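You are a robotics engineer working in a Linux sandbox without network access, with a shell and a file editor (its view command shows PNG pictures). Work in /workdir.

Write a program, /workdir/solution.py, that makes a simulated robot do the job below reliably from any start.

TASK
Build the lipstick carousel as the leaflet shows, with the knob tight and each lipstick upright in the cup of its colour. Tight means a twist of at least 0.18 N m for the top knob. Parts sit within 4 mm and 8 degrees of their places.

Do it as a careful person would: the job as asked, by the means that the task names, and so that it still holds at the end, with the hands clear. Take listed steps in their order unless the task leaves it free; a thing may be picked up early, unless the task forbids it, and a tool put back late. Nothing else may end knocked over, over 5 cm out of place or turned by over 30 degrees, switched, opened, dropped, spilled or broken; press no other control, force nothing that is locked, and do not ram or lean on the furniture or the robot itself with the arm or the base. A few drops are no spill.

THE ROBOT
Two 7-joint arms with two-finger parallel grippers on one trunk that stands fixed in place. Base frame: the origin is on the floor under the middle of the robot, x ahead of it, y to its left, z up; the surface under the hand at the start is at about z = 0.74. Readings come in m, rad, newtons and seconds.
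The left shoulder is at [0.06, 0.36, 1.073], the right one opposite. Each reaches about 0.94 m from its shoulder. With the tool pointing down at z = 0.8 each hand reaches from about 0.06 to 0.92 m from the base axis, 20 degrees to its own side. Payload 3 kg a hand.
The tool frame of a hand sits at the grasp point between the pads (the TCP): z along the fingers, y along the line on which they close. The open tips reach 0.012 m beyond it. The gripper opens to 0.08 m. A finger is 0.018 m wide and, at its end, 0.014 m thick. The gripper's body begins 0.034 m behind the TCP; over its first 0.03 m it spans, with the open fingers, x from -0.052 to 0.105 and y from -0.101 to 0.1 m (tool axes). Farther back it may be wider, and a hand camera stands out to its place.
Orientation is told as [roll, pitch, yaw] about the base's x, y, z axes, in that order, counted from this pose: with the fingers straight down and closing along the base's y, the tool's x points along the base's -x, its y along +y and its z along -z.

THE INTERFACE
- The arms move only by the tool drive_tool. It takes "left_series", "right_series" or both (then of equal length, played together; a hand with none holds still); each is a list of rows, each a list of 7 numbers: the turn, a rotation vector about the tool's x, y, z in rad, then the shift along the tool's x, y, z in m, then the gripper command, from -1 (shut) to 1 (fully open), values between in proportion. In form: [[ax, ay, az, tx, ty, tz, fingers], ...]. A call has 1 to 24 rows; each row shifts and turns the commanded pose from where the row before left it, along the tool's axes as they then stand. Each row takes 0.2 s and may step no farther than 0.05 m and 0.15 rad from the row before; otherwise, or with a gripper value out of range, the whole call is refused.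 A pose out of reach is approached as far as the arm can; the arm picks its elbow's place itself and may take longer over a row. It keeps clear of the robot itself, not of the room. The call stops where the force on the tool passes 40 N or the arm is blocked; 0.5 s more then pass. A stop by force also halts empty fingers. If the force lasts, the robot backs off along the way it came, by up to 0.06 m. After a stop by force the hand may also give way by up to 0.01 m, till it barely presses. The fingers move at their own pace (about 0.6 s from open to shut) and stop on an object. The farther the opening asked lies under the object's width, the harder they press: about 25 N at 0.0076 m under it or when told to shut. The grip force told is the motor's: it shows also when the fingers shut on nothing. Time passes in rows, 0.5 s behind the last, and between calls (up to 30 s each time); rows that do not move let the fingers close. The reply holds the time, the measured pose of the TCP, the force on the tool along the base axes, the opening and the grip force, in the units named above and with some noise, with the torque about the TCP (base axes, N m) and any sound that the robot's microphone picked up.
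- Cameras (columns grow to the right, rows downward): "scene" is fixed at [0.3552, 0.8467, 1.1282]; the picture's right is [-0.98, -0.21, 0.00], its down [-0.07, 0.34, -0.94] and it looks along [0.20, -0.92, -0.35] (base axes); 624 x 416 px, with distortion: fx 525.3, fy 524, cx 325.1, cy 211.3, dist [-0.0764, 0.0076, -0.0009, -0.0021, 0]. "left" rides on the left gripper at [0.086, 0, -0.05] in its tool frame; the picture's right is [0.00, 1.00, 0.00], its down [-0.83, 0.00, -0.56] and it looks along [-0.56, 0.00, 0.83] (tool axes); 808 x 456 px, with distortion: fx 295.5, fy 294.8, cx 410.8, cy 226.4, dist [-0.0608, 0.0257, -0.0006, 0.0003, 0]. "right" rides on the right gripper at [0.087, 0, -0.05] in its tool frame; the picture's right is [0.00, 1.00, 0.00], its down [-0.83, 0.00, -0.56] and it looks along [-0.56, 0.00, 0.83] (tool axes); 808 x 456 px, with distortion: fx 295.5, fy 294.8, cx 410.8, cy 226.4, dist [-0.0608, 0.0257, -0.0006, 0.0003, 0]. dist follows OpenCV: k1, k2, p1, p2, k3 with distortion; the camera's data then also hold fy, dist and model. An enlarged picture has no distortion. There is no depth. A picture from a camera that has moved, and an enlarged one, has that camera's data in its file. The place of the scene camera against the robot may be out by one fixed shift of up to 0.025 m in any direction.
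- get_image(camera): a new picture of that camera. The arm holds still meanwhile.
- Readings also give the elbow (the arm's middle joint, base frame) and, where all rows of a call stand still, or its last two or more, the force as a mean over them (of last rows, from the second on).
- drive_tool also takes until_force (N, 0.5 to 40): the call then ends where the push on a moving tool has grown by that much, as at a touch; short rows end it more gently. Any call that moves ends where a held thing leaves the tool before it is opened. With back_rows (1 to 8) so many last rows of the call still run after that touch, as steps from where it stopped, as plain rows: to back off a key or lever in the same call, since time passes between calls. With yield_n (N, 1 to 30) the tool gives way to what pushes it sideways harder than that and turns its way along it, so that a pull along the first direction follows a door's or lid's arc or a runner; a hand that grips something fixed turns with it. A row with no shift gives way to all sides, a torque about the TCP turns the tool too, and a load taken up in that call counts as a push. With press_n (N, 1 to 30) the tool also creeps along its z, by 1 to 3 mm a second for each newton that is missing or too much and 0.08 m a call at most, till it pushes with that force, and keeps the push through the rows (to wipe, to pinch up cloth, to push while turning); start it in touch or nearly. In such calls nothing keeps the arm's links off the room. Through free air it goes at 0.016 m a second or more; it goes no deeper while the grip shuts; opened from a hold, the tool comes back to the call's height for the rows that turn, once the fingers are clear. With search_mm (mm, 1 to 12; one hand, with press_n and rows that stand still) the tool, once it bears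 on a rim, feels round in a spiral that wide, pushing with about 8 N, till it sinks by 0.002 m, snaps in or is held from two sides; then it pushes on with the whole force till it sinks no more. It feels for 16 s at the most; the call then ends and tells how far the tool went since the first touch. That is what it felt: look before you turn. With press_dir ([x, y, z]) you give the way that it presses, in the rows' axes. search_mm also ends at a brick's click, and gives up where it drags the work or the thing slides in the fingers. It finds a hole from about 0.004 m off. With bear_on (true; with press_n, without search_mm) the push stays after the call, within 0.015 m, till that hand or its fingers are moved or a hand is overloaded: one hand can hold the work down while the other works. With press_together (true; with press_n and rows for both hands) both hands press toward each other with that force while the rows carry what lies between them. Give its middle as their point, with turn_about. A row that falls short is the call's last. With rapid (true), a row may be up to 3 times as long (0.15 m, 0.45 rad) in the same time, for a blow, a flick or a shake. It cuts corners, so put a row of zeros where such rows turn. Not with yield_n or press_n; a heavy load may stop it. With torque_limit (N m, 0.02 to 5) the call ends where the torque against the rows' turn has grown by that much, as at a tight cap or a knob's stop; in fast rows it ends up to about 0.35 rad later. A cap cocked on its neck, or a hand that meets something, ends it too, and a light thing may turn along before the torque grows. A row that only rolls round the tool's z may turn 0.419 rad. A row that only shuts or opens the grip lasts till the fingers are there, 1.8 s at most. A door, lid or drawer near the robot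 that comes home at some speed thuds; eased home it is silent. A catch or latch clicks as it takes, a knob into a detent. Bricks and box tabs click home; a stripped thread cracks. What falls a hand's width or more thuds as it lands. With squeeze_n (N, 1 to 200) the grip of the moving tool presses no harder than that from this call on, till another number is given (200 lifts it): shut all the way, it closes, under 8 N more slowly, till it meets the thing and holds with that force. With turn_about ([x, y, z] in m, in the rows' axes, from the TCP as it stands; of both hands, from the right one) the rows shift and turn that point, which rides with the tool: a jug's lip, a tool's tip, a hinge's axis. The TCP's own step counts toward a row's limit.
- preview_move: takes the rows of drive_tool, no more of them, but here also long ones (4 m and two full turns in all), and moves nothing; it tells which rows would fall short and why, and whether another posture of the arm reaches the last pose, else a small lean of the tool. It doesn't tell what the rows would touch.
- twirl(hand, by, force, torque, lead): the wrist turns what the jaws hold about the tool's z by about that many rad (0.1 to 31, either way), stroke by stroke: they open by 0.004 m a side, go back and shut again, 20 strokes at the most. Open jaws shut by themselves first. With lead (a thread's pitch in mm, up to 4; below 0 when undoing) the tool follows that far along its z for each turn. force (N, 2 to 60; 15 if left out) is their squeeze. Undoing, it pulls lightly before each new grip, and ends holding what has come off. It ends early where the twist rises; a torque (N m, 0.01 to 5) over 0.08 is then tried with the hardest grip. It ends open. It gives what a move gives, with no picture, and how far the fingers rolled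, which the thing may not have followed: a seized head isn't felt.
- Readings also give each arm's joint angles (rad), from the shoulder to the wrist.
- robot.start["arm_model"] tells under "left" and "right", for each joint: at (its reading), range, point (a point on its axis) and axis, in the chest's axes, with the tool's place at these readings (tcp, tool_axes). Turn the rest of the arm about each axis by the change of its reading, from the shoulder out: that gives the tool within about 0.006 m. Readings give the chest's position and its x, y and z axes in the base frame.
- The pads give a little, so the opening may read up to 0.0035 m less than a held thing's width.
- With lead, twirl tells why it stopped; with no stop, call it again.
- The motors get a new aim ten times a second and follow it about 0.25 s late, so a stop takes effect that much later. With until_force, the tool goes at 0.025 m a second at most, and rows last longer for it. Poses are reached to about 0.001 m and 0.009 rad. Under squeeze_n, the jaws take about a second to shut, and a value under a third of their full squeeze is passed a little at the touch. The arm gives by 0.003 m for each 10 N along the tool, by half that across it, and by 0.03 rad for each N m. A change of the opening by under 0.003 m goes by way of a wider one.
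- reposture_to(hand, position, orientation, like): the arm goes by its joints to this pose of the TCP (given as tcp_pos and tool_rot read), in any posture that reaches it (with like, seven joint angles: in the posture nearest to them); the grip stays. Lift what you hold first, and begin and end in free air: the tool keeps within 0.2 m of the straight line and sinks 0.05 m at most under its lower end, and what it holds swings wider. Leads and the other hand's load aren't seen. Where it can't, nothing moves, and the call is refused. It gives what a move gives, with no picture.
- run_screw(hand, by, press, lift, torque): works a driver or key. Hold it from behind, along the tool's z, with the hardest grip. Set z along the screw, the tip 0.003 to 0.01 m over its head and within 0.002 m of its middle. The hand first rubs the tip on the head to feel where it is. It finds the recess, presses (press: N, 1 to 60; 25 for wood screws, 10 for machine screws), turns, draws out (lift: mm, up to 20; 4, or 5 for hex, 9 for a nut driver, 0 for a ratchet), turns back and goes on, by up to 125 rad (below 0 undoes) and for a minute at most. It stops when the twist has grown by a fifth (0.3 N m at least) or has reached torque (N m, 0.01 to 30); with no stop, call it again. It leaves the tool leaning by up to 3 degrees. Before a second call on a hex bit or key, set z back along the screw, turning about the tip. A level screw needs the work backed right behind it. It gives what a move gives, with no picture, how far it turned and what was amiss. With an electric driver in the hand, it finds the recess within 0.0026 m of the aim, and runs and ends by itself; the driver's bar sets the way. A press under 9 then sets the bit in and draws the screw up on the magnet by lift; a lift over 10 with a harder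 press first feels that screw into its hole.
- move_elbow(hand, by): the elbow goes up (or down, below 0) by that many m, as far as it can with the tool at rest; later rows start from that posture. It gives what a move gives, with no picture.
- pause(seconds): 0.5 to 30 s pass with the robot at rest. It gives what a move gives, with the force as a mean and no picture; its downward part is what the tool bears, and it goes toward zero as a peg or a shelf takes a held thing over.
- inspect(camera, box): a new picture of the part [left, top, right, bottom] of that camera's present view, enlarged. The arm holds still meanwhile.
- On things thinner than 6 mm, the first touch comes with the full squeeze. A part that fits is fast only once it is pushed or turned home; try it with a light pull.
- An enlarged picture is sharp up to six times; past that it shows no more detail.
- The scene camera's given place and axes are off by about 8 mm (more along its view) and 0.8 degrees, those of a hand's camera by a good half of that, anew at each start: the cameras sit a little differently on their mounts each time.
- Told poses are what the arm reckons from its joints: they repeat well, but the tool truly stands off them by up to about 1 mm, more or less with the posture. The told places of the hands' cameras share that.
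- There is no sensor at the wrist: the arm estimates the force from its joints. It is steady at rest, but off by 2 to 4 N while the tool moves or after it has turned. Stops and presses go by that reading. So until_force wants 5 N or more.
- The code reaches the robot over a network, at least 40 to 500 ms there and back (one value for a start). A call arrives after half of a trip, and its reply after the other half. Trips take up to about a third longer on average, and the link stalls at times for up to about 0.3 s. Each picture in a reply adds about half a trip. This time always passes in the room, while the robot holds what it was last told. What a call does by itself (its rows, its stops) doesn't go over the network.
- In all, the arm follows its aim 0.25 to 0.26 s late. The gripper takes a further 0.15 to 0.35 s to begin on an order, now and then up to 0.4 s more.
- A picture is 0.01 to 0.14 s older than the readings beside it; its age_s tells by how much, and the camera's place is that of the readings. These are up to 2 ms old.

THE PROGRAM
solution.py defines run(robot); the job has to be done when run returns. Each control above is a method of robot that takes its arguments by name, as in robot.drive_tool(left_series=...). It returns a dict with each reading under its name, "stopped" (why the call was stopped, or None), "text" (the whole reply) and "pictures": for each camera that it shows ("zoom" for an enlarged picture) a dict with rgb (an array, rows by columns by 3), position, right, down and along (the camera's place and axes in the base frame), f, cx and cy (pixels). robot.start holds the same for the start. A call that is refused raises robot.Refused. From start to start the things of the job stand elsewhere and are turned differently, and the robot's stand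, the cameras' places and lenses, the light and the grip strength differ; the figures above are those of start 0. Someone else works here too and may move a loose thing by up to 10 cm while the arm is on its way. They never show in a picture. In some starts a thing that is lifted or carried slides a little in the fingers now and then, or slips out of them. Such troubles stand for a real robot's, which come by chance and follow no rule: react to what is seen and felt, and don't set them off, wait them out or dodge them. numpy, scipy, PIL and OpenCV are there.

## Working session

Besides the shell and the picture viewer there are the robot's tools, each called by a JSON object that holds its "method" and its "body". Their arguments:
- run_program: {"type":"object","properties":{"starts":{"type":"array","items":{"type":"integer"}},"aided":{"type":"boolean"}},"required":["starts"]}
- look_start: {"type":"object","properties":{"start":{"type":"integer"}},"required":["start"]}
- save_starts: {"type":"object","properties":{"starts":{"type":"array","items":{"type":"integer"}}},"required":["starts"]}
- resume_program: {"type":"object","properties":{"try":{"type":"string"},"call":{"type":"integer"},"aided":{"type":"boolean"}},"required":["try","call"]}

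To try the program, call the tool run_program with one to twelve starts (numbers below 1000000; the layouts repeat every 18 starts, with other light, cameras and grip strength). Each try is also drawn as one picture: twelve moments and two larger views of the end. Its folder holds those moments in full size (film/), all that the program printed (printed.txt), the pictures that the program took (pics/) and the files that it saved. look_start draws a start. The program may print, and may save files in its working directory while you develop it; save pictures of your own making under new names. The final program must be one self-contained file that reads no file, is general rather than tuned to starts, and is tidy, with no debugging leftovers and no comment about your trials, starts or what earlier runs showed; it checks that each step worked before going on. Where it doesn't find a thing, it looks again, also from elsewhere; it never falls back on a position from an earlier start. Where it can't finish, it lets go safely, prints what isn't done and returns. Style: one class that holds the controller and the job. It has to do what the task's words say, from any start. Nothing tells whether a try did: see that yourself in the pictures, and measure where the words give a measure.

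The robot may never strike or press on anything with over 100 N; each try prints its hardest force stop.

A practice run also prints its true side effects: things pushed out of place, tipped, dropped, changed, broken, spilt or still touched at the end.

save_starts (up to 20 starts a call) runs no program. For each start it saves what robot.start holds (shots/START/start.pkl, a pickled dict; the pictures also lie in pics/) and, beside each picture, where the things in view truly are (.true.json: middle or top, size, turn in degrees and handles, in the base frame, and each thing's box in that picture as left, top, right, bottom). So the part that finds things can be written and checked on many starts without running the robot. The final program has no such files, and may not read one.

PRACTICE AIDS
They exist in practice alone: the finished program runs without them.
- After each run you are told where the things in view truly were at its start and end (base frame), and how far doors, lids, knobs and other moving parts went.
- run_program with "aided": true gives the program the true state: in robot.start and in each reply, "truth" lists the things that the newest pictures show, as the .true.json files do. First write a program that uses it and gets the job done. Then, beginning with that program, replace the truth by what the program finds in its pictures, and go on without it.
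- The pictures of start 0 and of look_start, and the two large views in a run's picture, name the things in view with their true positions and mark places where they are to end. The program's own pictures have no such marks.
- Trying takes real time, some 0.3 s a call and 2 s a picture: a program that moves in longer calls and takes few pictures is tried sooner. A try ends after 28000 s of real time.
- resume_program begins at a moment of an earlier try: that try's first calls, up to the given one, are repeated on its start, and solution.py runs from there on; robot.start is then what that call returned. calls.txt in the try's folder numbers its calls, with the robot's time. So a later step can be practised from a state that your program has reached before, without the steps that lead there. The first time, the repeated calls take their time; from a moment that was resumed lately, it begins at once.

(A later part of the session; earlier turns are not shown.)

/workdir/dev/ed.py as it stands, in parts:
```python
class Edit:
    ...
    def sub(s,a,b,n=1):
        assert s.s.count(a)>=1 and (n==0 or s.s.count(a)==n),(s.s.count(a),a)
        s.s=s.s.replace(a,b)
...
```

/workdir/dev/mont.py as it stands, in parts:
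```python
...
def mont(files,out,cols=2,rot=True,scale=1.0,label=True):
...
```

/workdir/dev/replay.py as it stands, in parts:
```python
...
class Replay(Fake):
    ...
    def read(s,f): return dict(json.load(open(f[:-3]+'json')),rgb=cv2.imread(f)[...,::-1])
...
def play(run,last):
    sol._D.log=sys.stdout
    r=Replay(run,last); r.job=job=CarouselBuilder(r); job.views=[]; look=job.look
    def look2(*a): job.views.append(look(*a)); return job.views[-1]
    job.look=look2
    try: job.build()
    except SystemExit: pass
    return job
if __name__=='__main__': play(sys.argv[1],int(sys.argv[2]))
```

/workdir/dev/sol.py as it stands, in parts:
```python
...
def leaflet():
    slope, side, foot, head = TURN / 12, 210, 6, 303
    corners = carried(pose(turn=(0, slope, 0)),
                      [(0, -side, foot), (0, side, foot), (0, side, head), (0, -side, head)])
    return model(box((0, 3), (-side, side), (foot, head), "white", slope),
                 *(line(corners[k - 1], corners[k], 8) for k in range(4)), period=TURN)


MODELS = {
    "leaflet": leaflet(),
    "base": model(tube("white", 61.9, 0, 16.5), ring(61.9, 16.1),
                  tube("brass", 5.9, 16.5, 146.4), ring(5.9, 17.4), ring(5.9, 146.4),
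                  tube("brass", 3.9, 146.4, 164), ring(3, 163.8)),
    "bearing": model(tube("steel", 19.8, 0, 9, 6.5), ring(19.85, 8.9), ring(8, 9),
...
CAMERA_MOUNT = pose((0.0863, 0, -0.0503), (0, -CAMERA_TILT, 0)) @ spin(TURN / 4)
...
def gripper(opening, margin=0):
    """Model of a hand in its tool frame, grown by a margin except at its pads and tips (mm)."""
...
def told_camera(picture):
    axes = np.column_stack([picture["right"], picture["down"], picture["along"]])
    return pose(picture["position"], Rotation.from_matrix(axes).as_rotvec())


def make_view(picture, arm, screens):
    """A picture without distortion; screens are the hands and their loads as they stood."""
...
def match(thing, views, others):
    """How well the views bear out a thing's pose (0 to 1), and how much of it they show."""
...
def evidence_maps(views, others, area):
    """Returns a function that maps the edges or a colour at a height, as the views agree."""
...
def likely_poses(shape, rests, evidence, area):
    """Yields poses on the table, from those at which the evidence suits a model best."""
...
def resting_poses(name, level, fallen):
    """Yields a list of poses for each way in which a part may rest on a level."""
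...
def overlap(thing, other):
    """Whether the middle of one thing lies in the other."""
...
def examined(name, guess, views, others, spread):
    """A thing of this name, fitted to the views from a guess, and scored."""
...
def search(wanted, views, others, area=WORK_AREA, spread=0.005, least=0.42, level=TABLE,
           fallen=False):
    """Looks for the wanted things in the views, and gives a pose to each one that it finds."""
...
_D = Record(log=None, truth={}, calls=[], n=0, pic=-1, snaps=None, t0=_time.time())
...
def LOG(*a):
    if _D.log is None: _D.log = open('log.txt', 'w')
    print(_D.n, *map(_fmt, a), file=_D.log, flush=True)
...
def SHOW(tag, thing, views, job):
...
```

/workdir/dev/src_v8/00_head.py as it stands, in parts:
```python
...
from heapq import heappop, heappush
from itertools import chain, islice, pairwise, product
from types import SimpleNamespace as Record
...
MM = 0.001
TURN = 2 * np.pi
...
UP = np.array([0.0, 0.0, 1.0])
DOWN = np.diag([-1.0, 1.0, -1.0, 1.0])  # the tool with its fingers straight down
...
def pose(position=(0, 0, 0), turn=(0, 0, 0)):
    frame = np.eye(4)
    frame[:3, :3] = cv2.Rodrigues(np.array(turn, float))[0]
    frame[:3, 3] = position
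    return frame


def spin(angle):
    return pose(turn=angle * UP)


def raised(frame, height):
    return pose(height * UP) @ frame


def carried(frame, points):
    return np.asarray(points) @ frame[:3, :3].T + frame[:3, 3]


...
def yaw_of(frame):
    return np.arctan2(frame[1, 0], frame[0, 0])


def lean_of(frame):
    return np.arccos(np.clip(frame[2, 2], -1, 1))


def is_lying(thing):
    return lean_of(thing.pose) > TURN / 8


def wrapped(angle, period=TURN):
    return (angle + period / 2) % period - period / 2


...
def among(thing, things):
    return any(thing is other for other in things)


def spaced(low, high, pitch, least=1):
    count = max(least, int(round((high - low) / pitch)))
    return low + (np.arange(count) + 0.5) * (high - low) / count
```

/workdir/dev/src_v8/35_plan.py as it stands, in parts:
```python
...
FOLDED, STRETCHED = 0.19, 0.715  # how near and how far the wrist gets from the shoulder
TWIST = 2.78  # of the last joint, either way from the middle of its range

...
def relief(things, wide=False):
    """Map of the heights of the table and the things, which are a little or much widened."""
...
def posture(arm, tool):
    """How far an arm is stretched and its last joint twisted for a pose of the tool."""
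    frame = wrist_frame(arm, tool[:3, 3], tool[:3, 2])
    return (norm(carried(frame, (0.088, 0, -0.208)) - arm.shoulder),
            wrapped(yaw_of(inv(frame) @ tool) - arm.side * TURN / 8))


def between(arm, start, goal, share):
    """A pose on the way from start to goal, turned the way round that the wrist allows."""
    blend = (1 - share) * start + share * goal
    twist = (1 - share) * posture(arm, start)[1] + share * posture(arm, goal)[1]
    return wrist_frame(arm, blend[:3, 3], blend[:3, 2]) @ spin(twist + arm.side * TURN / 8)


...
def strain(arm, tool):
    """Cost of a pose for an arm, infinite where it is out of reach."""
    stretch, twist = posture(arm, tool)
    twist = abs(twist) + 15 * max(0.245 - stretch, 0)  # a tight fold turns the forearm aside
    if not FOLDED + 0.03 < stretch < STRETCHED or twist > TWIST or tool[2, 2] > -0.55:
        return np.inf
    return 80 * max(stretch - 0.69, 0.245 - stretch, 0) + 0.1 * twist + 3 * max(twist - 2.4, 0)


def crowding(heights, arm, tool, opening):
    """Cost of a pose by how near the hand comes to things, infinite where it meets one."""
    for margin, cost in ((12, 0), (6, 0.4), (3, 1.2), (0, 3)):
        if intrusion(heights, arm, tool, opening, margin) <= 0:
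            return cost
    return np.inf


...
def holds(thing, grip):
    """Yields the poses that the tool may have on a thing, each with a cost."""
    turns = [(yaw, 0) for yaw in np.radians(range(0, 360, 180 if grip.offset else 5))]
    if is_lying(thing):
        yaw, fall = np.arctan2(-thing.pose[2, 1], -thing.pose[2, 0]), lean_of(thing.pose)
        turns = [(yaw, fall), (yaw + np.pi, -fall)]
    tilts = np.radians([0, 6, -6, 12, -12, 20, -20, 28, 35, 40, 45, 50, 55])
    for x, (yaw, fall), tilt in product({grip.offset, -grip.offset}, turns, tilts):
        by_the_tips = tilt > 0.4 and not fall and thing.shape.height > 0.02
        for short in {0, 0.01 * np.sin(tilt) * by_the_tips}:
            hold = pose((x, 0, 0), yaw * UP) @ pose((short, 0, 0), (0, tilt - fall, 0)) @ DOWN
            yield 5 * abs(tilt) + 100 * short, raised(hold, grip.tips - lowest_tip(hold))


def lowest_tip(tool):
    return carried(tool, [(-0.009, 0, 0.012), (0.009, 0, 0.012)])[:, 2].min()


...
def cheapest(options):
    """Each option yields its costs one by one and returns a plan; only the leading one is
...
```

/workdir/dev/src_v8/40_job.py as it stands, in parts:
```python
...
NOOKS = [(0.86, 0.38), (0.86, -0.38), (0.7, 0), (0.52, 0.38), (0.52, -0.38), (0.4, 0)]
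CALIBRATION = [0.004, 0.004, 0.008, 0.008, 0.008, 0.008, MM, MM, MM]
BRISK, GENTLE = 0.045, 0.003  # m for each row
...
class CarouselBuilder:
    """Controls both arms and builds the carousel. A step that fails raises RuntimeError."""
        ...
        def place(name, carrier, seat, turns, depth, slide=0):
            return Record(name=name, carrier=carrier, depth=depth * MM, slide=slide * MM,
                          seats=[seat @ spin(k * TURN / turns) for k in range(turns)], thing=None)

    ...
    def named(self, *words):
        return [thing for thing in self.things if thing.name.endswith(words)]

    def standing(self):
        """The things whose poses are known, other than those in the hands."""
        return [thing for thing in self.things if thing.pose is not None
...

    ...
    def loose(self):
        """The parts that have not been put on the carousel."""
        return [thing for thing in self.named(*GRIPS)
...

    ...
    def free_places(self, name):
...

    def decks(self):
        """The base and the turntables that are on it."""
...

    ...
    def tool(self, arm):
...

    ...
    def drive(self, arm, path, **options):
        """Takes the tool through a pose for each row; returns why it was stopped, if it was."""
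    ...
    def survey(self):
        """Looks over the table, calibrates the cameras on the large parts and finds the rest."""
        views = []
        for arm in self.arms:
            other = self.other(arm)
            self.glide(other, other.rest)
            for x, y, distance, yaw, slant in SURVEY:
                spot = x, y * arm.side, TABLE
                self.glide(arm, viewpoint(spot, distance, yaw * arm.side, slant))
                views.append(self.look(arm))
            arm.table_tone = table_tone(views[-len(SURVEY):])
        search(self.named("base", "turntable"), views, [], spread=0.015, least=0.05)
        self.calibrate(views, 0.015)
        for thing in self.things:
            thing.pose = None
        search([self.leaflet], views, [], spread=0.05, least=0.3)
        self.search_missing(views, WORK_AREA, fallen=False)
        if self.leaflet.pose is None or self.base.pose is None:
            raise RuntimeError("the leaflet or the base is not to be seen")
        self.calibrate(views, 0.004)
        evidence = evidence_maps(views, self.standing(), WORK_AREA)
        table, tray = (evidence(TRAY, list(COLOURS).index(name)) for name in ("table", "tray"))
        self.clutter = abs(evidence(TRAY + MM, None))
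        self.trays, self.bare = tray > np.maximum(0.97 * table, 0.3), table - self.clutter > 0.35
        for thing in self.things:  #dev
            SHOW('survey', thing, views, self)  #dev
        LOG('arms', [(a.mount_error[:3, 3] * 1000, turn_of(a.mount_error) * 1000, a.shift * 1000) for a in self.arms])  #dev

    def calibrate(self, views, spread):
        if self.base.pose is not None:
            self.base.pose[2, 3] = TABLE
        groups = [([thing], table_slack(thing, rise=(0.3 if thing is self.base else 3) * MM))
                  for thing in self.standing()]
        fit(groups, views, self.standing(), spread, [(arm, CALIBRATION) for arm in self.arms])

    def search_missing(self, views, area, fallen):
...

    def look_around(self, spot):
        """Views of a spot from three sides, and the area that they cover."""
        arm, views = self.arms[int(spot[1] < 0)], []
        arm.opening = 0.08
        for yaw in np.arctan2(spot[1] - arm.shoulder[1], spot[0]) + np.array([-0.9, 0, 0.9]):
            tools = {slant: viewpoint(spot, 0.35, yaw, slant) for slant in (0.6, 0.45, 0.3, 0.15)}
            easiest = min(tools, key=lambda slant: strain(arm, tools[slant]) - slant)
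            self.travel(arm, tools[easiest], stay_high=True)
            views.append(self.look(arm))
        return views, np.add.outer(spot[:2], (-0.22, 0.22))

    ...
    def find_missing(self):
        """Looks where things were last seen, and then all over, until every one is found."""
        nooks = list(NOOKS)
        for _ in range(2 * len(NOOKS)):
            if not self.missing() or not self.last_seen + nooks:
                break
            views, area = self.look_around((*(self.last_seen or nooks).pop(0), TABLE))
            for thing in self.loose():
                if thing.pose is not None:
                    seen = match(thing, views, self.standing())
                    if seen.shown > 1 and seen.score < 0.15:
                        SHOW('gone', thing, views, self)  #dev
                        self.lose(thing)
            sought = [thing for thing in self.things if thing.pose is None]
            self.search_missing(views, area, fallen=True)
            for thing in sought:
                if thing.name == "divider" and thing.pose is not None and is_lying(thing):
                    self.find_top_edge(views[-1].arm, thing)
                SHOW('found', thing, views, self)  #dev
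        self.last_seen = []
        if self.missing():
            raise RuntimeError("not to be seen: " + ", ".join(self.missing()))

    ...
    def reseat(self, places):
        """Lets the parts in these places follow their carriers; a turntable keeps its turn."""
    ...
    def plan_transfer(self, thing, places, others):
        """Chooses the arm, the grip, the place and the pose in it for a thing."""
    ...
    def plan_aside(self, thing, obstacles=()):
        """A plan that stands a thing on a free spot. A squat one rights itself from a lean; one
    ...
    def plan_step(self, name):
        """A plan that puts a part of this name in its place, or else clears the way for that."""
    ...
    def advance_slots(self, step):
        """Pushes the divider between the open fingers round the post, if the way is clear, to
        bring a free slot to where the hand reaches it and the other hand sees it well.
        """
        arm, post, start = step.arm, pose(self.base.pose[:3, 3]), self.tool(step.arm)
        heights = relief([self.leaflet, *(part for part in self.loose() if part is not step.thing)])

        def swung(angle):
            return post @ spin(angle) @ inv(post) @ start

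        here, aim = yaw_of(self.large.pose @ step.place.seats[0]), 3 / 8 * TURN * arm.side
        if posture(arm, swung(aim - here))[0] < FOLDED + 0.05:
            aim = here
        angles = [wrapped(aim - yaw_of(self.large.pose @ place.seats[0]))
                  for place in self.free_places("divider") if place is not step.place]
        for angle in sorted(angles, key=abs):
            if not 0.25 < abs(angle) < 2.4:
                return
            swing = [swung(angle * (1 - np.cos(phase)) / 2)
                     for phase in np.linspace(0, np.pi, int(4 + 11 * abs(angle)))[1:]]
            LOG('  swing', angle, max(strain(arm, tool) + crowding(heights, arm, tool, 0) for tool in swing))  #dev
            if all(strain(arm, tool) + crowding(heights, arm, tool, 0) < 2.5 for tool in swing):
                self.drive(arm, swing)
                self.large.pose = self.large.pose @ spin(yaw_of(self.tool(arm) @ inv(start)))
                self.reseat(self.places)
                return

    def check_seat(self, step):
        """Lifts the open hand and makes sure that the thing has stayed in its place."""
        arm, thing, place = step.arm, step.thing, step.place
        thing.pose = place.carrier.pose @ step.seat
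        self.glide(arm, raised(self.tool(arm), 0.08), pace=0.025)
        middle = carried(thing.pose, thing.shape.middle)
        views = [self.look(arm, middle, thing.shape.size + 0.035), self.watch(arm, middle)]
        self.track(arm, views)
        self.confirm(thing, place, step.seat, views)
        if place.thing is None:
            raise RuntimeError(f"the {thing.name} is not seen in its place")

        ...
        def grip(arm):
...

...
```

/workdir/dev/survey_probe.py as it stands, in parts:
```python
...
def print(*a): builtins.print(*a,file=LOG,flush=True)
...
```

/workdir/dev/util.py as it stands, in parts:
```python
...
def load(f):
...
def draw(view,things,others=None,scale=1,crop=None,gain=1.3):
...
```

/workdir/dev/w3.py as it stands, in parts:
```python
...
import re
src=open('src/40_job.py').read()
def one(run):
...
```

View /workdir/my/a.png

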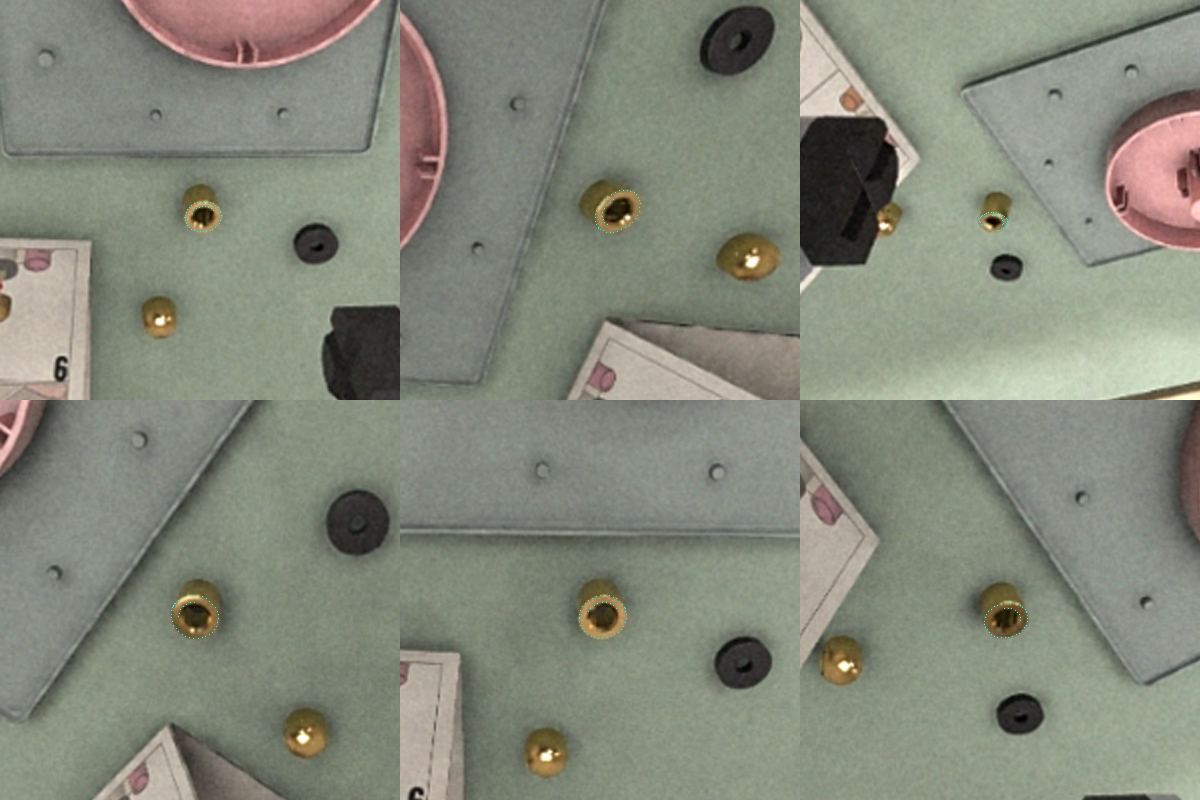

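View /workdir/runs/033_start289/film.png

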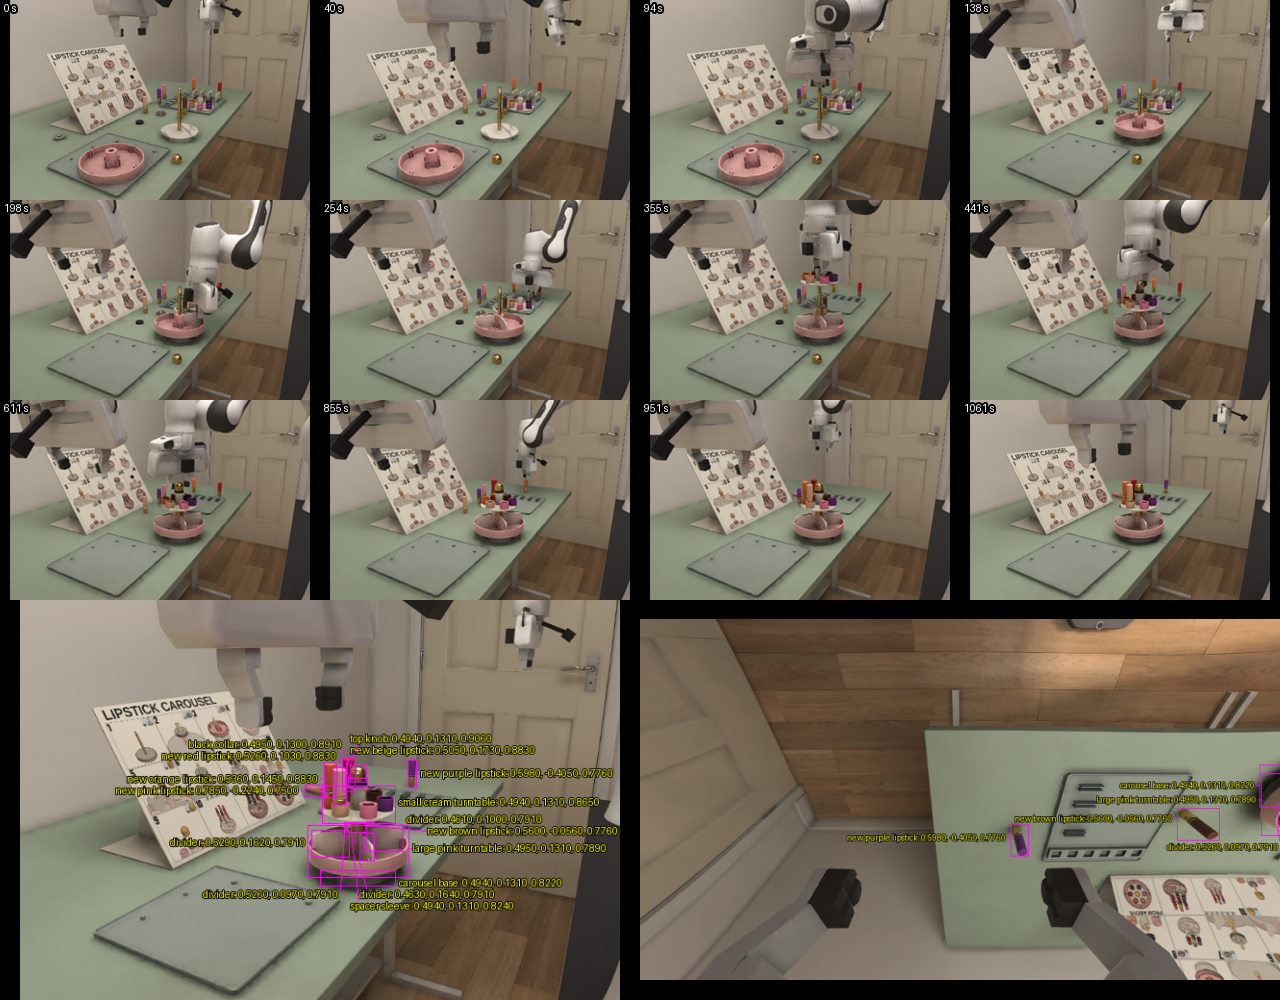

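View /workdir/runs/033_start306/film.png

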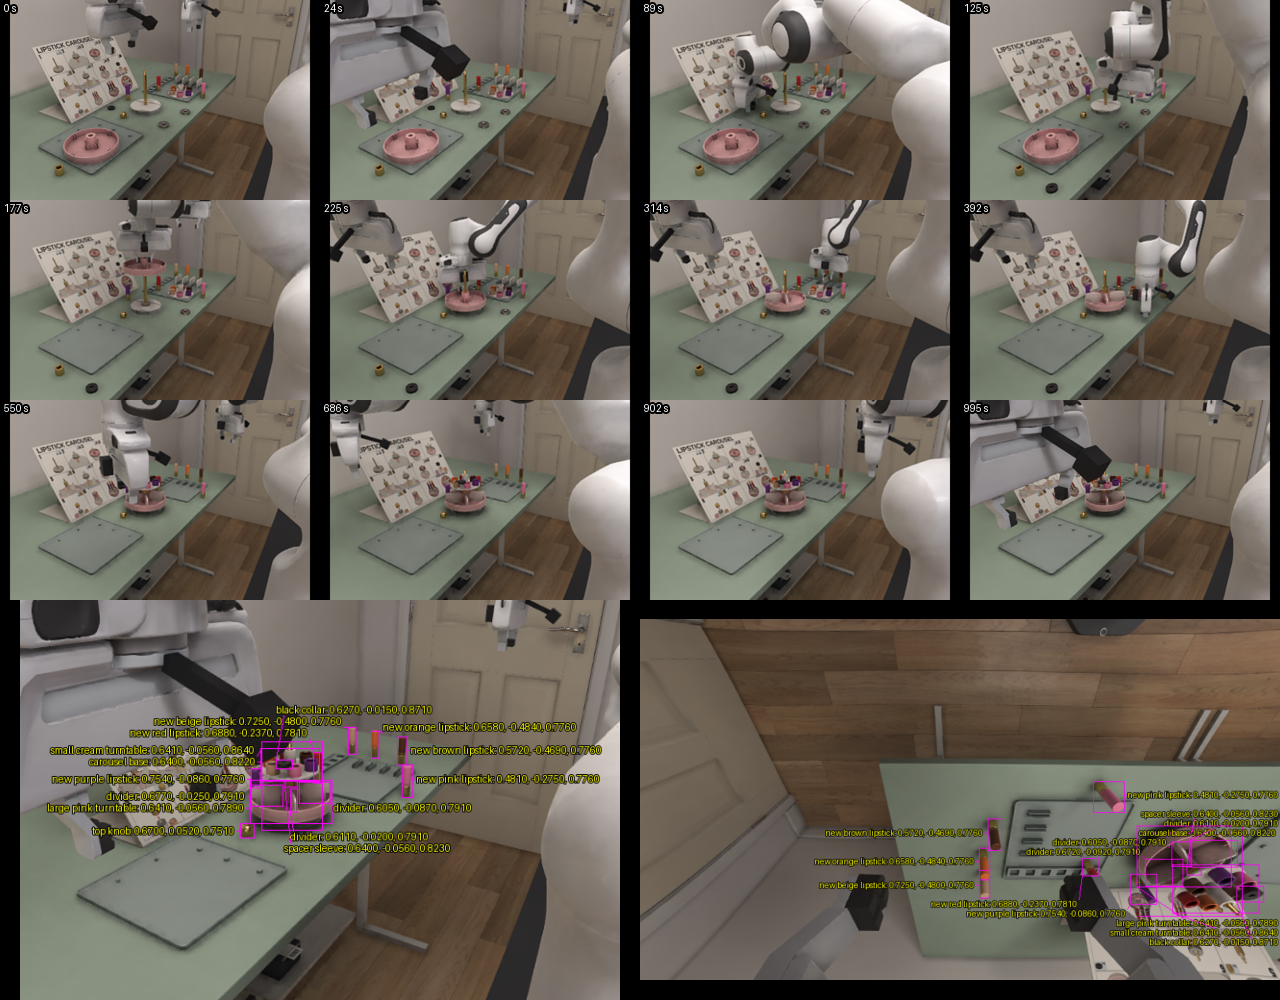

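```bash
cd /workdir; grep -E "==|swing|DIVERG|SETB" my/r303.txt | head -20; grep -E "survey (leaflet|knob|sleeve)" runs/025_start201/log.txt; grep -h "survey leaflet" runs/02[568]*/log.txt runs/03[12]*/log.txt | awk '{print $4,$5,$6,$7,$8}' | sort | tr '\n' ';'
cat > dev/r289.py <<'E'
from replay import *
run,name=sys.argv[1:3]
job=play(run,27); r=job.robot
calls=[l.split() for l in open(f'runs/{run}/calls.txt') if l.split()[-1] in('inspect','get_image')]
V={}
for c,f in zip(calls,r.files):
    if c[-1]=='get_image' and int(c[0])>30:
        p=r.read(f); arm=job.arms['right' in f]
        V[int(c[0])]=(f,arm.name,(told_camera(p)@inv(CAMERA_MOUNT))[:3,3])
for k in V: print('V',k,*V[k])
del job.look,job.robot
for v in job.views: v.fields={}; v.tints=[]
job.readings={k:v for k,v in job.readings.items() if k!='pictures'}
pickle.dump(vars(job),open(f'my/{name}.pkl','wb'))
E
(timeout 100 python dev/r289.py 033_start289 j289 | grep -E "leaflet|^V" | tail -42 > my/l289.txt) & timeout 100 python dev/r289.py 033_start306 j306 | grep -E "leaflet|^V" | head -16; wait; cat my/l289.txt
```

```text
26 == bearing 39.6 left 4.3 0.0536 (0.2939 -1.031) [  0.   0. -35.] 
44 == large turntable 73.3 left 3.5 0.044 (0.2891 0.7616) [  0.      0.    -97.442] 
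66 == divider 103.1 right 2.5 0.018 (0.247 2.357) [  0.      0.    -89.858] 
80   swing 1.571 0.2301
90 == divider 147.1 left 3.1 0.018 (0.671 -0.3917) [  6.     0.   -90.14] 
106   swing -1.522 0.1094
113 == divider 194.3 right 3.2 0.018 (0.2831 2.362) [  0.     0.   -90.13] 
126   swing -1.571 inf
133 == divider 228.7 right 9.6 0.018 (0.3577 -0.3102) [50.    0.   89.55] 
DIVERGED 154 right [ 0.288 -0.102  0.869] [ 0.182 -0.079  1.005]
DIVERGED 156 left [0.398 0.285 1.029] [ 0.238 -0.146  1.02 ]
156 SETBACK the divider is not seen in the fingers ((0.08 [0.2386 -0.1471 1.0208]) (0.004 [ 0.181 -0.079  1.005])) 254
156 SETBACK the left arm was stopped: it falls short of its pose ((0.08 [0.19  0.089 1.051]) (0.004 [ 0.075 -0.056  1.142])) 258.3
156 SETBACK the left arm was stopped: it falls short of its pose ((0.08 [0.5145 -0.1863 1.1773]) (0.004 [ 0.075 -0.056  1.142])) 265.3
156 SETBACK the left arm was stopped: it falls short of its pose ((0.08 [0.5145 -0.1863 1.1773]) (0.004 [ 0.075 -0.056  1.142])) 272.3
156 SETBACK the left arm was stopped: it falls short of its pose ((0.08 [0.5145 -0.1863 1.1773]) (0.004 [ 0.075 -0.056  1.142])) 279.3
156 SETBACK the left arm was stopped: it falls short of its pose ((0.08 [0.5145 -0.1863 1.1773]) (0.004 [ 0.075 -0.056  1.142])) 286.3
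156 SETBACK the left arm was stopped: it falls short of its pose ((0.08 [0.5145 -0.1863 1.1773]) (0.004 [ 0.075 -0.056  1.142])) 293.3
26 survey leaflet [0.8086 0.1306 0.7405] -1.8  0.96/0.96/3.77
26 survey sleeve [0.7875 0.4148 0.7403]   0.69/0.92/6.91
26 survey knob [0.8851 0.3895 0.7399]   0.85/0.88/2.34
[0.5912 -0.0826 0.7396] -3.2 0.90/0.97/5.56;[0.5915 -0.0829 0.7401] -3.2 0.91/0.94/5.40;[0.5915 -0.0830 0.7402] -3.2 0.91/0.95/5.38;[0.5916 -0.0828 0.7400] -3.3 0.91/0.95/5.40;[0.5931 -0.0820 0.7412] -3.2 0.88/0.96/5.35;[0.6533 0.1089 0.7402] 1.8 0.95/0.96/4.84;[0.6534 0.1089 0.7402] 1.8 0.95/0.96/4.84;[0.6534 0.1090 0.7404] 1.8 0.95/0.96/4.84;[0.6538 0.1093 0.7408] 1.8 0.92/0.95/4.93;[0.6553 0.1100 0.7397] 1.7 0.94/0.94/4.87;[0.7013 0.1479 0.7403] -0.1 0.94/0.96/4.73;[0.7026 0.1470 0.7402] -0.1 0.96/0.96/4.62;[0.7078 -0.0928 0.7405] -2.7 0.95/0.97/4.43;[0.7079 -0.0927 0.7403] -2.7 0.95/0.96/4.41;[0.7080 -0.0928 0.7403] -2.7 0.95/0.97/4.41;[0.7082 -0.0955 0.7392] -2.6 0.94/0.90/4.49;[0.7088 0.1104 0.7400] -1.6 0.96/0.96/4.85;[0.7089 0.1104 0.7399] -1.6 0.96/0.96/4.86;[0.7089 0.1104 0.7400] -1.6 0.96/0.96/4.84;[0.7118 -0.1134 0.7396] 0.1 0.93/0.97/4.51;[0.7118 -0.1135 0.7397] 0.1 0.93/0.97/4.56;[0.7118 -0.1136 0.7397] 0.1 0.93/0.97/4.49;[0.7483 -0.0007 0.7396] -2.1 0.96/0.94/4.24;[0.7588 0.0706 0.7399] -0.0 0.97/0.97/4.14;[0.7589 0.0707 0.7401] 0.0 0.96/0.97/4.13;[0.7595 0.0711 0.7402] -0.0 0.97/0.96/4.22;[0.7602 0.0713 0.7402] 0.0 0.95/0.95/4.15;[0.7603 0.0696 0.7401] 0.1 0.95/0.97/4.04;[0.7603 0.0697 0.7400] 0.0 0.95/0.96/4.03;[0.7603 0.0698 0.7400] 0.1 0.95/0.96/4.05;[0.7603 0.0711 0.7401] 0.1 0.95/0.96/4.16;[0.7604 0.0710 0.7400] 0.1 0.95/0.95/4.16;[0.7608 0.0689 0.7401] 0.0 0.97/0.97/4.26;[0.7610 0.0209 0.7400] 0.0 0.96/0.95/4.28;[0.7636 -0.1156 0.7402] 0.6 0.96/0.96/4.45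;[0.7929 -0.0157 0.7403] 0.1 0.97/0.97/4.03;[0.7935 -0.0159 0.7405] 0.1 0.96/0.95/4.26;[0.7937 -0.0156 0.7406] 0.1 0.96/0.95/4.25;[0.7938 -0.0159 0.7406] 0.2 0.96/0.96/4.26;[0.8062 0.0162 0.7402] 0.7 0.95/0.96/4.06;[0.8086 0.1306 0.7405] -1.8 0.96/0.96/3.77;[0.8089 0.0706 0.7403] 0.0 0.97/0.95/4.04;[0.8089 0.0706 0.7404] 0.0 0.97/0.95/4.06;[0.8090 0.0706 0.7402] 0.0 0.97/0.96/4.06;[0.8105 0.0695 0.7401] -0.1 0.97/0.97/4.04;[0.8109 0.1435 0.7401] -1.7 0.96/0.96/3.76;[0.8109 0.1436 0.7402] -1.7 0.96/0.96/3.76;[0.8111 0.1437 0.7402] -1.7 0.96/0.96/3.79;[0.8115 0.1447 0.7403] -1.7 0.97/0.96/3.63;[0.8121 0.1447 0.7402] -1.6 0.95/0.92/3.69;[0.8125 0.1460 0.7403] -1.6 0.96/0.95/3.52;[0.8590 -0.0312 0.7402] -0.0 0.96/0.97/3.56;[0.8604 -0.0285 0.7399] -0.2 0.94/0.90/3.55;[0.8604 -0.0286 0.7399] -0.1 0.94/0.90/3.54;[0.8607 -0.0284 0.7399] -0.1 0.94/0.90/3.51;26 survey leaflet [0.7936 -0.0155 0.7403] 0.1  0.95/0.96/4.33
V 43 runs/033_start306/pics/055_left.png left [0.419 0.478 0.977]
V 45 runs/033_start306/pics/058_left.png left [0.384 0.389 0.978]
V 47 runs/033_start306/pics/060_left.png left [0.431 0.305 0.978]
V 237 runs/033_start306/pics/274_right.png right [ 0.54  -0.007  1.083]
V 239 runs/033_start306/pics/276_right.png right [ 0.541 -0.103  1.083]
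V 241 runs/033_start306/pics/278_right.png right [ 0.616 -0.162  1.083]
V 243 runs/033_start306/pics/280_right.png right [0.533 0.01  0.98 ]
V 245 runs/033_start306/pics/283_right.png right [ 0.536 -0.085  0.98 ]
V 247 runs/033_start306/pics/285_right.png right [ 0.612 -0.144  0.98 ]
V 249 runs/033_start306/pics/287_left.png left [0.788 0.465 0.98 ]
V 251 runs/033_start306/pics/289_left.png left [0.747 0.379 0.978]
V 253 runs/033_start306/pics/291_left.png left [0.792 0.292 0.978]
V 255 runs/033_start306/pics/293_right.png right [ 0.794 -0.293  0.982]
V 257 runs/033_start306/pics/295_right.png right [ 0.751 -0.378  0.981]
V 259 runs/033_start306/pics/297_right.png right [ 0.791 -0.465  0.98 ]
V 359 runs/033_start289/pics/403_left.png left [0.465 0.24  1.081]
V 361 runs/033_start289/pics/405_left.png left [0.39  0.179 1.08 ]
V 363 runs/033_start289/pics/407_left.png left [0.392 0.082 1.081]
V 366 runs/033_start289/pics/410_right.png right [ 0.516 -0.104  0.981]
V 368 runs/033_start289/pics/412_right.png right [ 0.502 -0.199  0.979]
V 370 runs/033_start289/pics/414_right.png right [ 0.569 -0.269  0.98 ]
V 381 runs/033_start289/pics/426_left.png left [0.466 0.239 1.081]
V 383 runs/033_start289/pics/428_left.png left [0.391 0.179 1.08 ]
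V 385 runs/033_start289/pics/430_left.png left [0.392 0.081 1.081]
V 387 runs/033_start289/pics/432_right.png right [ 0.566 -0.224  0.98 ]
V 389 runs/033_start289/pics/434_right.png right [ 0.532 -0.314  0.98 ]
V 391 runs/033_start289/pics/436_right.png right [ 0.581 -0.397  0.98 ]
V 409 runs/033_start289/pics/455_right.png right [ 0.548 -0.286  0.98 ]
V 411 runs/033_start289/pics/457_right.png right [ 0.504 -0.372  0.98 ]
V 413 runs/033_start289/pics/459_right.png right [ 0.544 -0.46   0.98 ]
V 431 runs/033_start289/pics/478_right.png right [ 0.535 -0.311  0.98 ]
V 433 runs/033_start289/pics/480_right.png right [ 0.485 -0.397  0.979]
V 435 runs/033_start289/pics/482_right.png right [ 0.521 -0.487  0.98 ]
V 482 runs/033_start289/pics/531_left.png left [0.465 0.239 1.08 ]
V 484 runs/033_start289/pics/533_left.png left [0.391 0.179 1.081]
V 486 runs/033_start289/pics/535_left.png left [0.391 0.083 1.081]
V 488 runs/033_start289/pics/537_right.png right [ 0.654 -0.138  0.98 ]
V 490 runs/033_start289/pics/539_right.png right [ 0.629 -0.232  0.98 ]
V 492 runs/033_start289/pics/541_right.png right [ 0.689 -0.308  0.98 ]
V 509 runs/033_start289/pics/559_right.png right [ 0.534 -0.313  0.98 ]
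V 511 runs/033_start289/pics/561_right.png right [ 0.485 -0.397  0.98 ]
V 513 runs/033_start289/pics/563_right.png right [ 0.52  -0.487  0.98 ]
V 515 runs/033_start289/pics/565_left.png left [0.465 0.239 1.081]
V 517 runs/033_start289/pics/567_left.png left [0.391 0.179 1.081]
V 519 runs/033_start289/pics/569_left.png left [0.393 0.082 1.08 ]
V 521 runs/033_start289/pics/572_left.png left [0.466 0.24  1.08 ]
V 523 runs/033_start289/pics/574_left.png left [0.39  0.179 1.081]
V 525 runs/033_start289/pics/576_left.png left [0.392 0.082 1.081]
V 527 runs/033_start289/pics/578_left.png left [0.466 0.24  1.08 ]
V 529 runs/033_start289/pics/580_left.png left [0.391 0.178 1.081]
V 531 runs/033_start289/pics/582_left.png left [0.392 0.082 1.081]
V 533 runs/033_start289/pics/584_left.png left [0.466 0.24  1.08 ]
V 535 runs/033_start289/pics/586_left.png left [0.391 0.178 1.08 ]
V 537 runs/033_start289/pics/588_left.png left [0.393 0.082 1.081]
V 539 runs/033_start289/pics/590_left.png left [0.465 0.239 1.08 ]
V 541 runs/033_start289/pics/592_left.png left [0.391 0.18  1.08 ]
V 543 runs/033_start289/pics/594_left.png left [0.393 0.082 1.081]
```

```bash
cd /workdir/dev && cat > e.py <<'E'
from ed import Edit
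with Edit('src/35_plan.py') as e:
    e.sub('''    if not FOLDED + 0.03 < stretch < STRETCHED or twist > TWIST or tool[2, 2] > -0.55:
        return np.inf
''','''    if (not FOLDED + 0.03 < stretch < STRETCHED or twist > TWIST or tool[2, 2] > -0.55
            or carried(tool, -0.208 * UP)[0] < TRUNK):
        return np.inf
''')
    e.sub('''TWIST = 2.78 ''','''TRUNK = 0.16  # how far ahead the wrist stays, to be clear of the robot's own body
TWIST = 2.78 ''')
    e.sub('''    for x, (yaw, fall), tilt in product({grip.offset, -grip.offset}, turns, tilts):
''','''    shifts = (0, 0.028, 0.052) if is_lying(thing) and thing.name.endswith("lipstick") else (0,)
    for x, (yaw, fall), tilt, shift in product({grip.offset, -grip.offset}, turns, tilts, shifts):
''')
    e.sub('''            yield 5 * abs(tilt) + 100 * short, raised(hold, grip.tips - lowest_tip(hold))
''','''            yield (5 * abs(tilt) + 100 * (short + shift),
                   raised(hold, grip.tips - shift - lowest_tip(hold)))
''')
with Edit('src/40_job.py') as e:
    e.sub('''        search([self.leaflet], views, [], spread=0.05, least=0.3)
''','''        self.find_leaflet(views)
''')
    e.sub('''    def calibrate(self, views, spread):
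''','''    def find_leaflet(self, views):
        """Its long edges fit well anywhere along them, so places to either side are tried too."""
        search([self.leaflet], views, [], spread=0.05, least=0.3)
        if self.leaflet.pose is not None and match(self.leaflet, views, []).edge < 0.85:
            offers = [examined("leaflet", self.leaflet.pose @ pose((0, aside, 0)), views, [], 0.03)
                      for aside in spaced(-0.14, 0.14, 0.04)]
            self.leaflet.pose = max(offers, key=lambda offer: offer.score).pose

    def calibrate(self, views, spread):
''')
    e.sub('''    def look_around(self, spot):
''','''    def search_decks(self, views, area):
        """Looks for missing parts that may have fallen on the carousel."""
        others = [thing for thing in self.standing() if not among(thing, self.decks())]
        for deck in self.decks()[::-1]:
            if deck.pose is not None and match(deck, views, []).shown > 0.5:
                for height in LEDGES[deck.name]:
                    missing = [thing for thing in self.loose() if thing.pose is None]
                    if missing:
                        search(missing, views, others, np.add.outer(deck.pose[:2, 3], (-0.1, 0.1)),
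                               least=0.58, level=deck.pose[2, 3] + height * MM, fallen=True)

    def look_around(self, spot):
''')
    e.sub("def search_decks(self, views, area):","def search_decks(self, views):")
    e.sub('''            self.search_missing(views, area, fallen=True)
''','''            self.search_missing(views, area, fallen=True)
            self.search_decks(views)
''')
    e.sub('''CALIBRATION = ''','''LEDGES = {"base": [16], "large turntable": [4, 46], "small turntable": [24]}  # heights in mm
CALIBRATION = ''')
    e.between('''        def swung(angle):''','''    def check_seat(self, step):''','''        free = [place for place in self.free_places("divider") if place is not step.place]
        dividers = [part for part in parts if part.name == "divider"]

        def swung(angle):
            return post @ spin(angle) @ inv(post)

        def option(rank, angle):
            yield rank / 100
            swing = [swung(angle * (1 - np.cos(phase)) / 2) @ start
                     for phase in np.linspace(0, np.pi, int(4 + 11 * abs(angle)))[1:] if angle]
            if any(strain(arm, tool) + crowding(heights, arm, tool, 0) > 2.5 for tool in swing):
                yield np.inf
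            turned = [Record(shape=part.shape, pose=swung(angle) @ part.pose)
                      for part in (self.large, *self.named("divider")) if not among(part, parts)]
            slots = [Record(carrier=turned[0], seats=place.seats, slide=0) for place in free]
            others = [self.leaflet, self.base, *turned, *parts]
            yield np.clip(self.plan_transfer(dividers[0], slots, others).cost - 6, 0, 50)
            return dict(swing=swing)

        here, aim = yaw_of(self.large.pose @ step.place.seats[0]), 3 / 8 * TURN * arm.side
        if posture(arm, swung(aim - here) @ start)[0] < FOLDED + 0.05:
            aim = here
        angles = [wrapped(aim - yaw_of(self.large.pose @ place.seats[0])) for place in free]
        angles = [angle * (abs(angle) > 0.25) for angle in angles if abs(angle) < 2.4]
        angles = sorted(angles, key=abs) + sorted(0.4 * np.arange(-4, 5), key=abs)
        swing = free and cheapest(starmap(option, enumerate(angles))).swing
        if swing:
            LOG('  swing', yaw_of(swing[-1] @ inv(start)), angles[:2])  #dev
            self.drive(arm, swing)
            self.large.pose = self.large.pose @ spin(yaw_of(self.tool(arm) @ inv(start)))
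            self.reseat(self.places)

''')
    e.sub('''        heights = relief([self.leaflet, *(part for part in self.loose() if part is not step.thing)])

''','''        parts = [part for part in self.loose() if part is not step.thing]
        heights = relief([self.leaflet, *parts])
''')
with Edit('src/00_head.py') as e:
    e.sub('pairwise, product','pairwise, product, starmap')
E
python e.py; cat ed.py; cd ..; ./build.sh; sed -n '/def advance_slots/,/def transfer/p' src/40_job.py
cat > dev/r2.py <<'E'
from replay import *
def restore(name,run):
    job=CarouselBuilder.__new__(CarouselBuilder); vars(job).update(pickle.load(open(f'my/{name}.pkl','rb')))
    for t in job.things: t.shape=MODELS[t.name]
    r=Replay(run,9999); sol._D.log=sys.stdout
    def view(c):
        f=r.files[r.calls.index(c)]; p=r.read(f)
        return make_view(p,job.arms['right' in f],[Record(shape=gripper(80),pose=told_camera(p)@inv(CAMERA_MOUNT))])
    return job,view
def built(job,n,yl,ys):
    job.large.pose=spin(np.radians(yl)); job.small.pose=spin(np.radians(ys))
    for p in job.places[:n]: p.thing=next(t for t in job.loose() if t.name==p.name)
    job.reseat(job.places)
def show(plan):
    if plan.cost==np.inf: return print('NO PLAN')
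    T=plan.thing.pose@plan.approach; print(plan.thing.name,plan.arm.name,plan.cost,plan.opening,plan.approach[:3,3],np.degrees([lean_of(T@DOWN),yaw_of(T@DOWN)]),plan.place.carrier.pose[:3,3],lean_of(plan.seat))
if __name__=='__main__' and sys.argv[1]=='306':
    job,view=restore('j306','033_start306'); built(job,9,131,-45); w=job.named('washer')[0]
    for cs in ((243,245,247),(237,239,241)):
        w.pose=None; V=[view(c) for c in cs]; t0=time.time(); job.search_decks(V); SHOW('deck',w,V,job); print(time.time()-t0)
    if w.pose is None: w.pose=examined('washer',pose((.627,-.015,.867)),V,[],.005).pose; SHOW('true',w,V,job)
    show(job.plan_step('washer'))
    for t in job.loose():
        if t is not w:
            p,t.pose=t.pose,None; job.search_decks(V); SHOW('false?',t,V,job); t.pose=p
if __name__=='__main__' and sys.argv[1]=='289':
    job,view=restore('j289','033_start289'); built(job,14,132,-43); w=job.named('pink lipstick')[0]; w.pose=None
    V=[view(c) for c in (488,490,492)]; job.search_missing(V,np.add.outer((.74,-.21),(-.22,.22)),True); SHOW('f',w,V,job); print(w.pose)
    mont([draw(v,[w,job.leaflet],job.standing(),2,(w.pose[:3,3],500)) for v in V],'my/a.png',3,False,1)
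    job.named('purple lipstick')[0].pose=pose((.598,-.405,.74))
    t0=time.time(); show(job.plan_aside(w)); print(time.time()-t0)
E
(timeout 100 python dev/r2.py 289 > my/o289.txt 2>&1 &) ; timeout 100 python dev/r2.py 306; sleep 3; cat my/o289.txt
```

```text
class Edit:
    def __init__(s,p): s.p='/workdir/'+p; s.s=open(s.p).read()
    def __enter__(s): return s
    def __exit__(s,t,*a):
        if t is None: open(s.p,'w').write(s.s)
    def sub(s,a,b,n=1):
        assert s.s.count(a)>=1 and (n==0 or s.s.count(a)==n),(s.s.count(a),a)
        s.s=s.s.replace(a,b)
    def between(s,a,b,new):
        i=s.s.index(a); j=s.s.index(b,i) if b else len(s.s); s.s=s.s[:i]+new+s.s[j:]
    def advance_slots(self, step):
        """Pushes the divider between the open fingers round the post, if the way is clear, to
        bring a free slot to where the hand reaches it and the other hand sees it well.
        """
        arm, post, start = step.arm, pose(self.base.pose[:3, 3]), self.tool(step.arm)
        parts = [part for part in self.loose() if part is not step.thing]
        heights = relief([self.leaflet, *parts])
        free = [place for place in self.free_places("divider") if place is not step.place]
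        dividers = [part for part in parts if part.name == "divider"]

        def swung(angle):
            return post @ spin(angle) @ inv(post)

        def option(rank, angle):
            yield rank / 100
            swing = [swung(angle * (1 - np.cos(phase)) / 2) @ start
                     for phase in np.linspace(0, np.pi, int(4 + 11 * abs(angle)))[1:] if angle]
            if any(strain(arm, tool) + crowding(heights, arm, tool, 0) > 2.5 for tool in swing):
                yield np.inf
            turned = [Record(shape=part.shape, pose=swung(angle) @ part.pose)
                      for part in (self.large, *self.named("divider")) if not among(part, parts)]
            slots = [Record(carrier=turned[0], seats=place.seats, slide=0) for place in free]
            others = [self.leaflet, self.base, *turned, *parts]
            yield np.clip(self.plan_transfer(dividers[0], slots, others).cost - 6, 0, 50)
            return dict(swing=swing)

        here, aim = yaw_of(self.large.pose @ step.place.seats[0]), 3 / 8 * TURN * arm.side
        if posture(arm, swung(aim - here) @ start)[0] < FOLDED + 0.05:
            aim = here
        angles = [wrapped(aim - yaw_of(self.large.pose @ place.seats[0])) for place in free]
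        angles = [angle * (abs(angle) > 0.25) for angle in angles if abs(angle) < 2.4]
        angles = sorted(angles, key=abs) + sorted(0.4 * np.arange(-4, 5), key=abs)
        swing = free and cheapest(starmap(option, enumerate(angles))).swing
        if swing:
            LOG('  swing', yaw_of(swing[-1] @ inv(start)), angles[:2])  #dev
            self.drive(arm, swing)
            self.large.pose = self.large.pose @ spin(yaw_of(self.tool(arm) @ inv(start)))
            self.reseat(self.places)

    def check_seat(self, step):
        """Lifts the open hand and makes sure that the thing has stayed in its place."""
        arm, thing, place = step.arm, step.thing, step.place
        thing.pose = place.carrier.pose @ step.seat
        self.glide(arm, raised(self.tool(arm), 0.08), pace=0.025)
        middle = carried(thing.pose, thing.shape.middle)
        views = [self.look(arm, middle, thing.shape.size + 0.035), self.watch(arm, middle)]
        self.track(arm, views)
        self.confirm(thing, place, step.seat, views)
        if place.thing is None:
            raise RuntimeError(f"the {thing.name} is not seen in its place")

    def transfer(self, plan):
0 deck washer MISSING
0.33568525314331055
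0 deck washer MISSING
0.4339935779571533
0 true washer [0.6262 -0.0134 0.8670]   0.59/0.77/0.79 0.43/0.66/0.79 0.41/0.71/0.74
washer left 0.054744398344857094 0.0436 [0.    0.    0.013] [  0. -80.] [ 0.64  -0.055  0.74 ] 0.0
0 false? knob MISSING
0 false? red lipstick MISSING
0 false? orange lipstick MISSING
0 false? beige lipstick MISSING
0 false? pink lipstick MISSING
0 false? purple lipstick MISSING
0 false? brown lipstick MISSING
0 f pink lipstick [0.7478 -0.2128 0.7495]  lean 90 0.69/0.95/0.85 0.69/0.93/0.84 0.64/0.92/0.84
[[ 0.286  0.003  0.958  0.748]
 [ 0.958 -0.001 -0.286 -0.213]
 [-0.     1.    -0.003  0.75 ]
 [ 0.     0.     0.     1.   ]]
pink lipstick right 11.943418174838804 0.0325 [-0.     0.007  0.005] [ 28.    163.378] [ 0.445 -0.385  0.74 ] 1.5707963267948966
5.259025573730469
```

View /workdir/my/a.png

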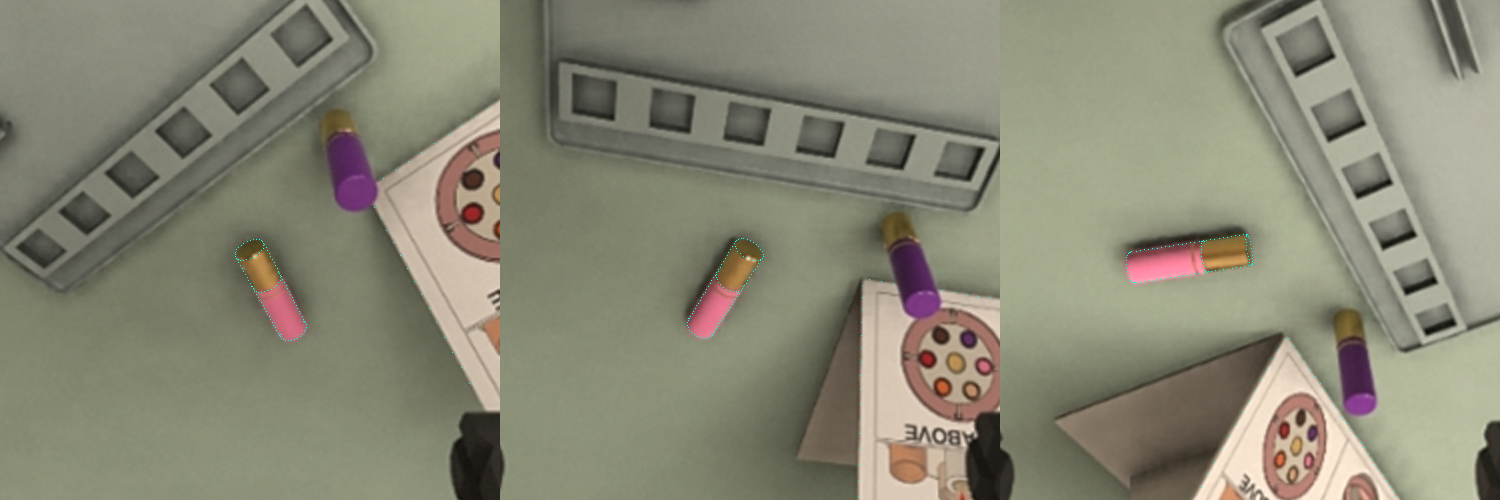

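```bash
cd /workdir && cat > dev/r3.py <<'E'
from r2 import *
job,view=restore('j306','033_start306'); built(job,9,131,-45); w=job.named('washer')[0]; w.pose=None
ims=[]
for cs in ((243,245,247),(237,239,241)):
    V=[view(c) for c in cs]
    others=[t for t in job.standing() if not among(t,job.decks())]
    for z in (.867,.872):
        o=examined('washer',pose((.627,-.015,z)),V,others,.005); print(o.pose[:3,3],o.score,[t.name for t in others if overlap(o,t)], match(job.small,V,[]).shown)
    area=np.add.outer(job.small.pose[:2,3],(-.1,.1)); ev=evidence_maps(V,others,area)
    for g in islice(likely_poses(MODELS['washer'],next(resting_poses('washer',job.small.pose[2,3]+.024,False)),ev,area),5):
        q=examined('washer',g,V,others,.005); print('  guess',g[:3,3],q.pose[:3,3],q.score,[t.name for t in others if overlap(q,t)])
    ims+=[draw(v,[o],[],4,(o.pose[:3,3],400)) for v in V]
mont(ims,'my/a.png',3,False,1)
E
(timeout 120 python dev/replay.py 033_start291 27 2>&1 | grep -E "survey (leaflet|knob|sleeve)|Error|Trace" > my/o291.txt &) ; timeout 100 python dev/r3.py
```

```text
[ 0.626 -0.013  0.867] 0.5400057286184704 [] 2.2427807486631015
[ 0.626 -0.013  0.867] 0.5389708001238498 [] 2.2427807486631015
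  guess [ 0.628 -0.011  0.867] [ 0.626 -0.013  0.867] 0.5390086246611023 []
[ 0.626 -0.013  0.867] 0.4104899473769896 [] 2.457754010695187
[ 0.626 -0.013  0.867] 0.40757414124100677 [] 2.457754010695187
  guess [ 0.626 -0.013  0.867] [ 0.626 -0.013  0.867] 0.41057000142097033 []
```

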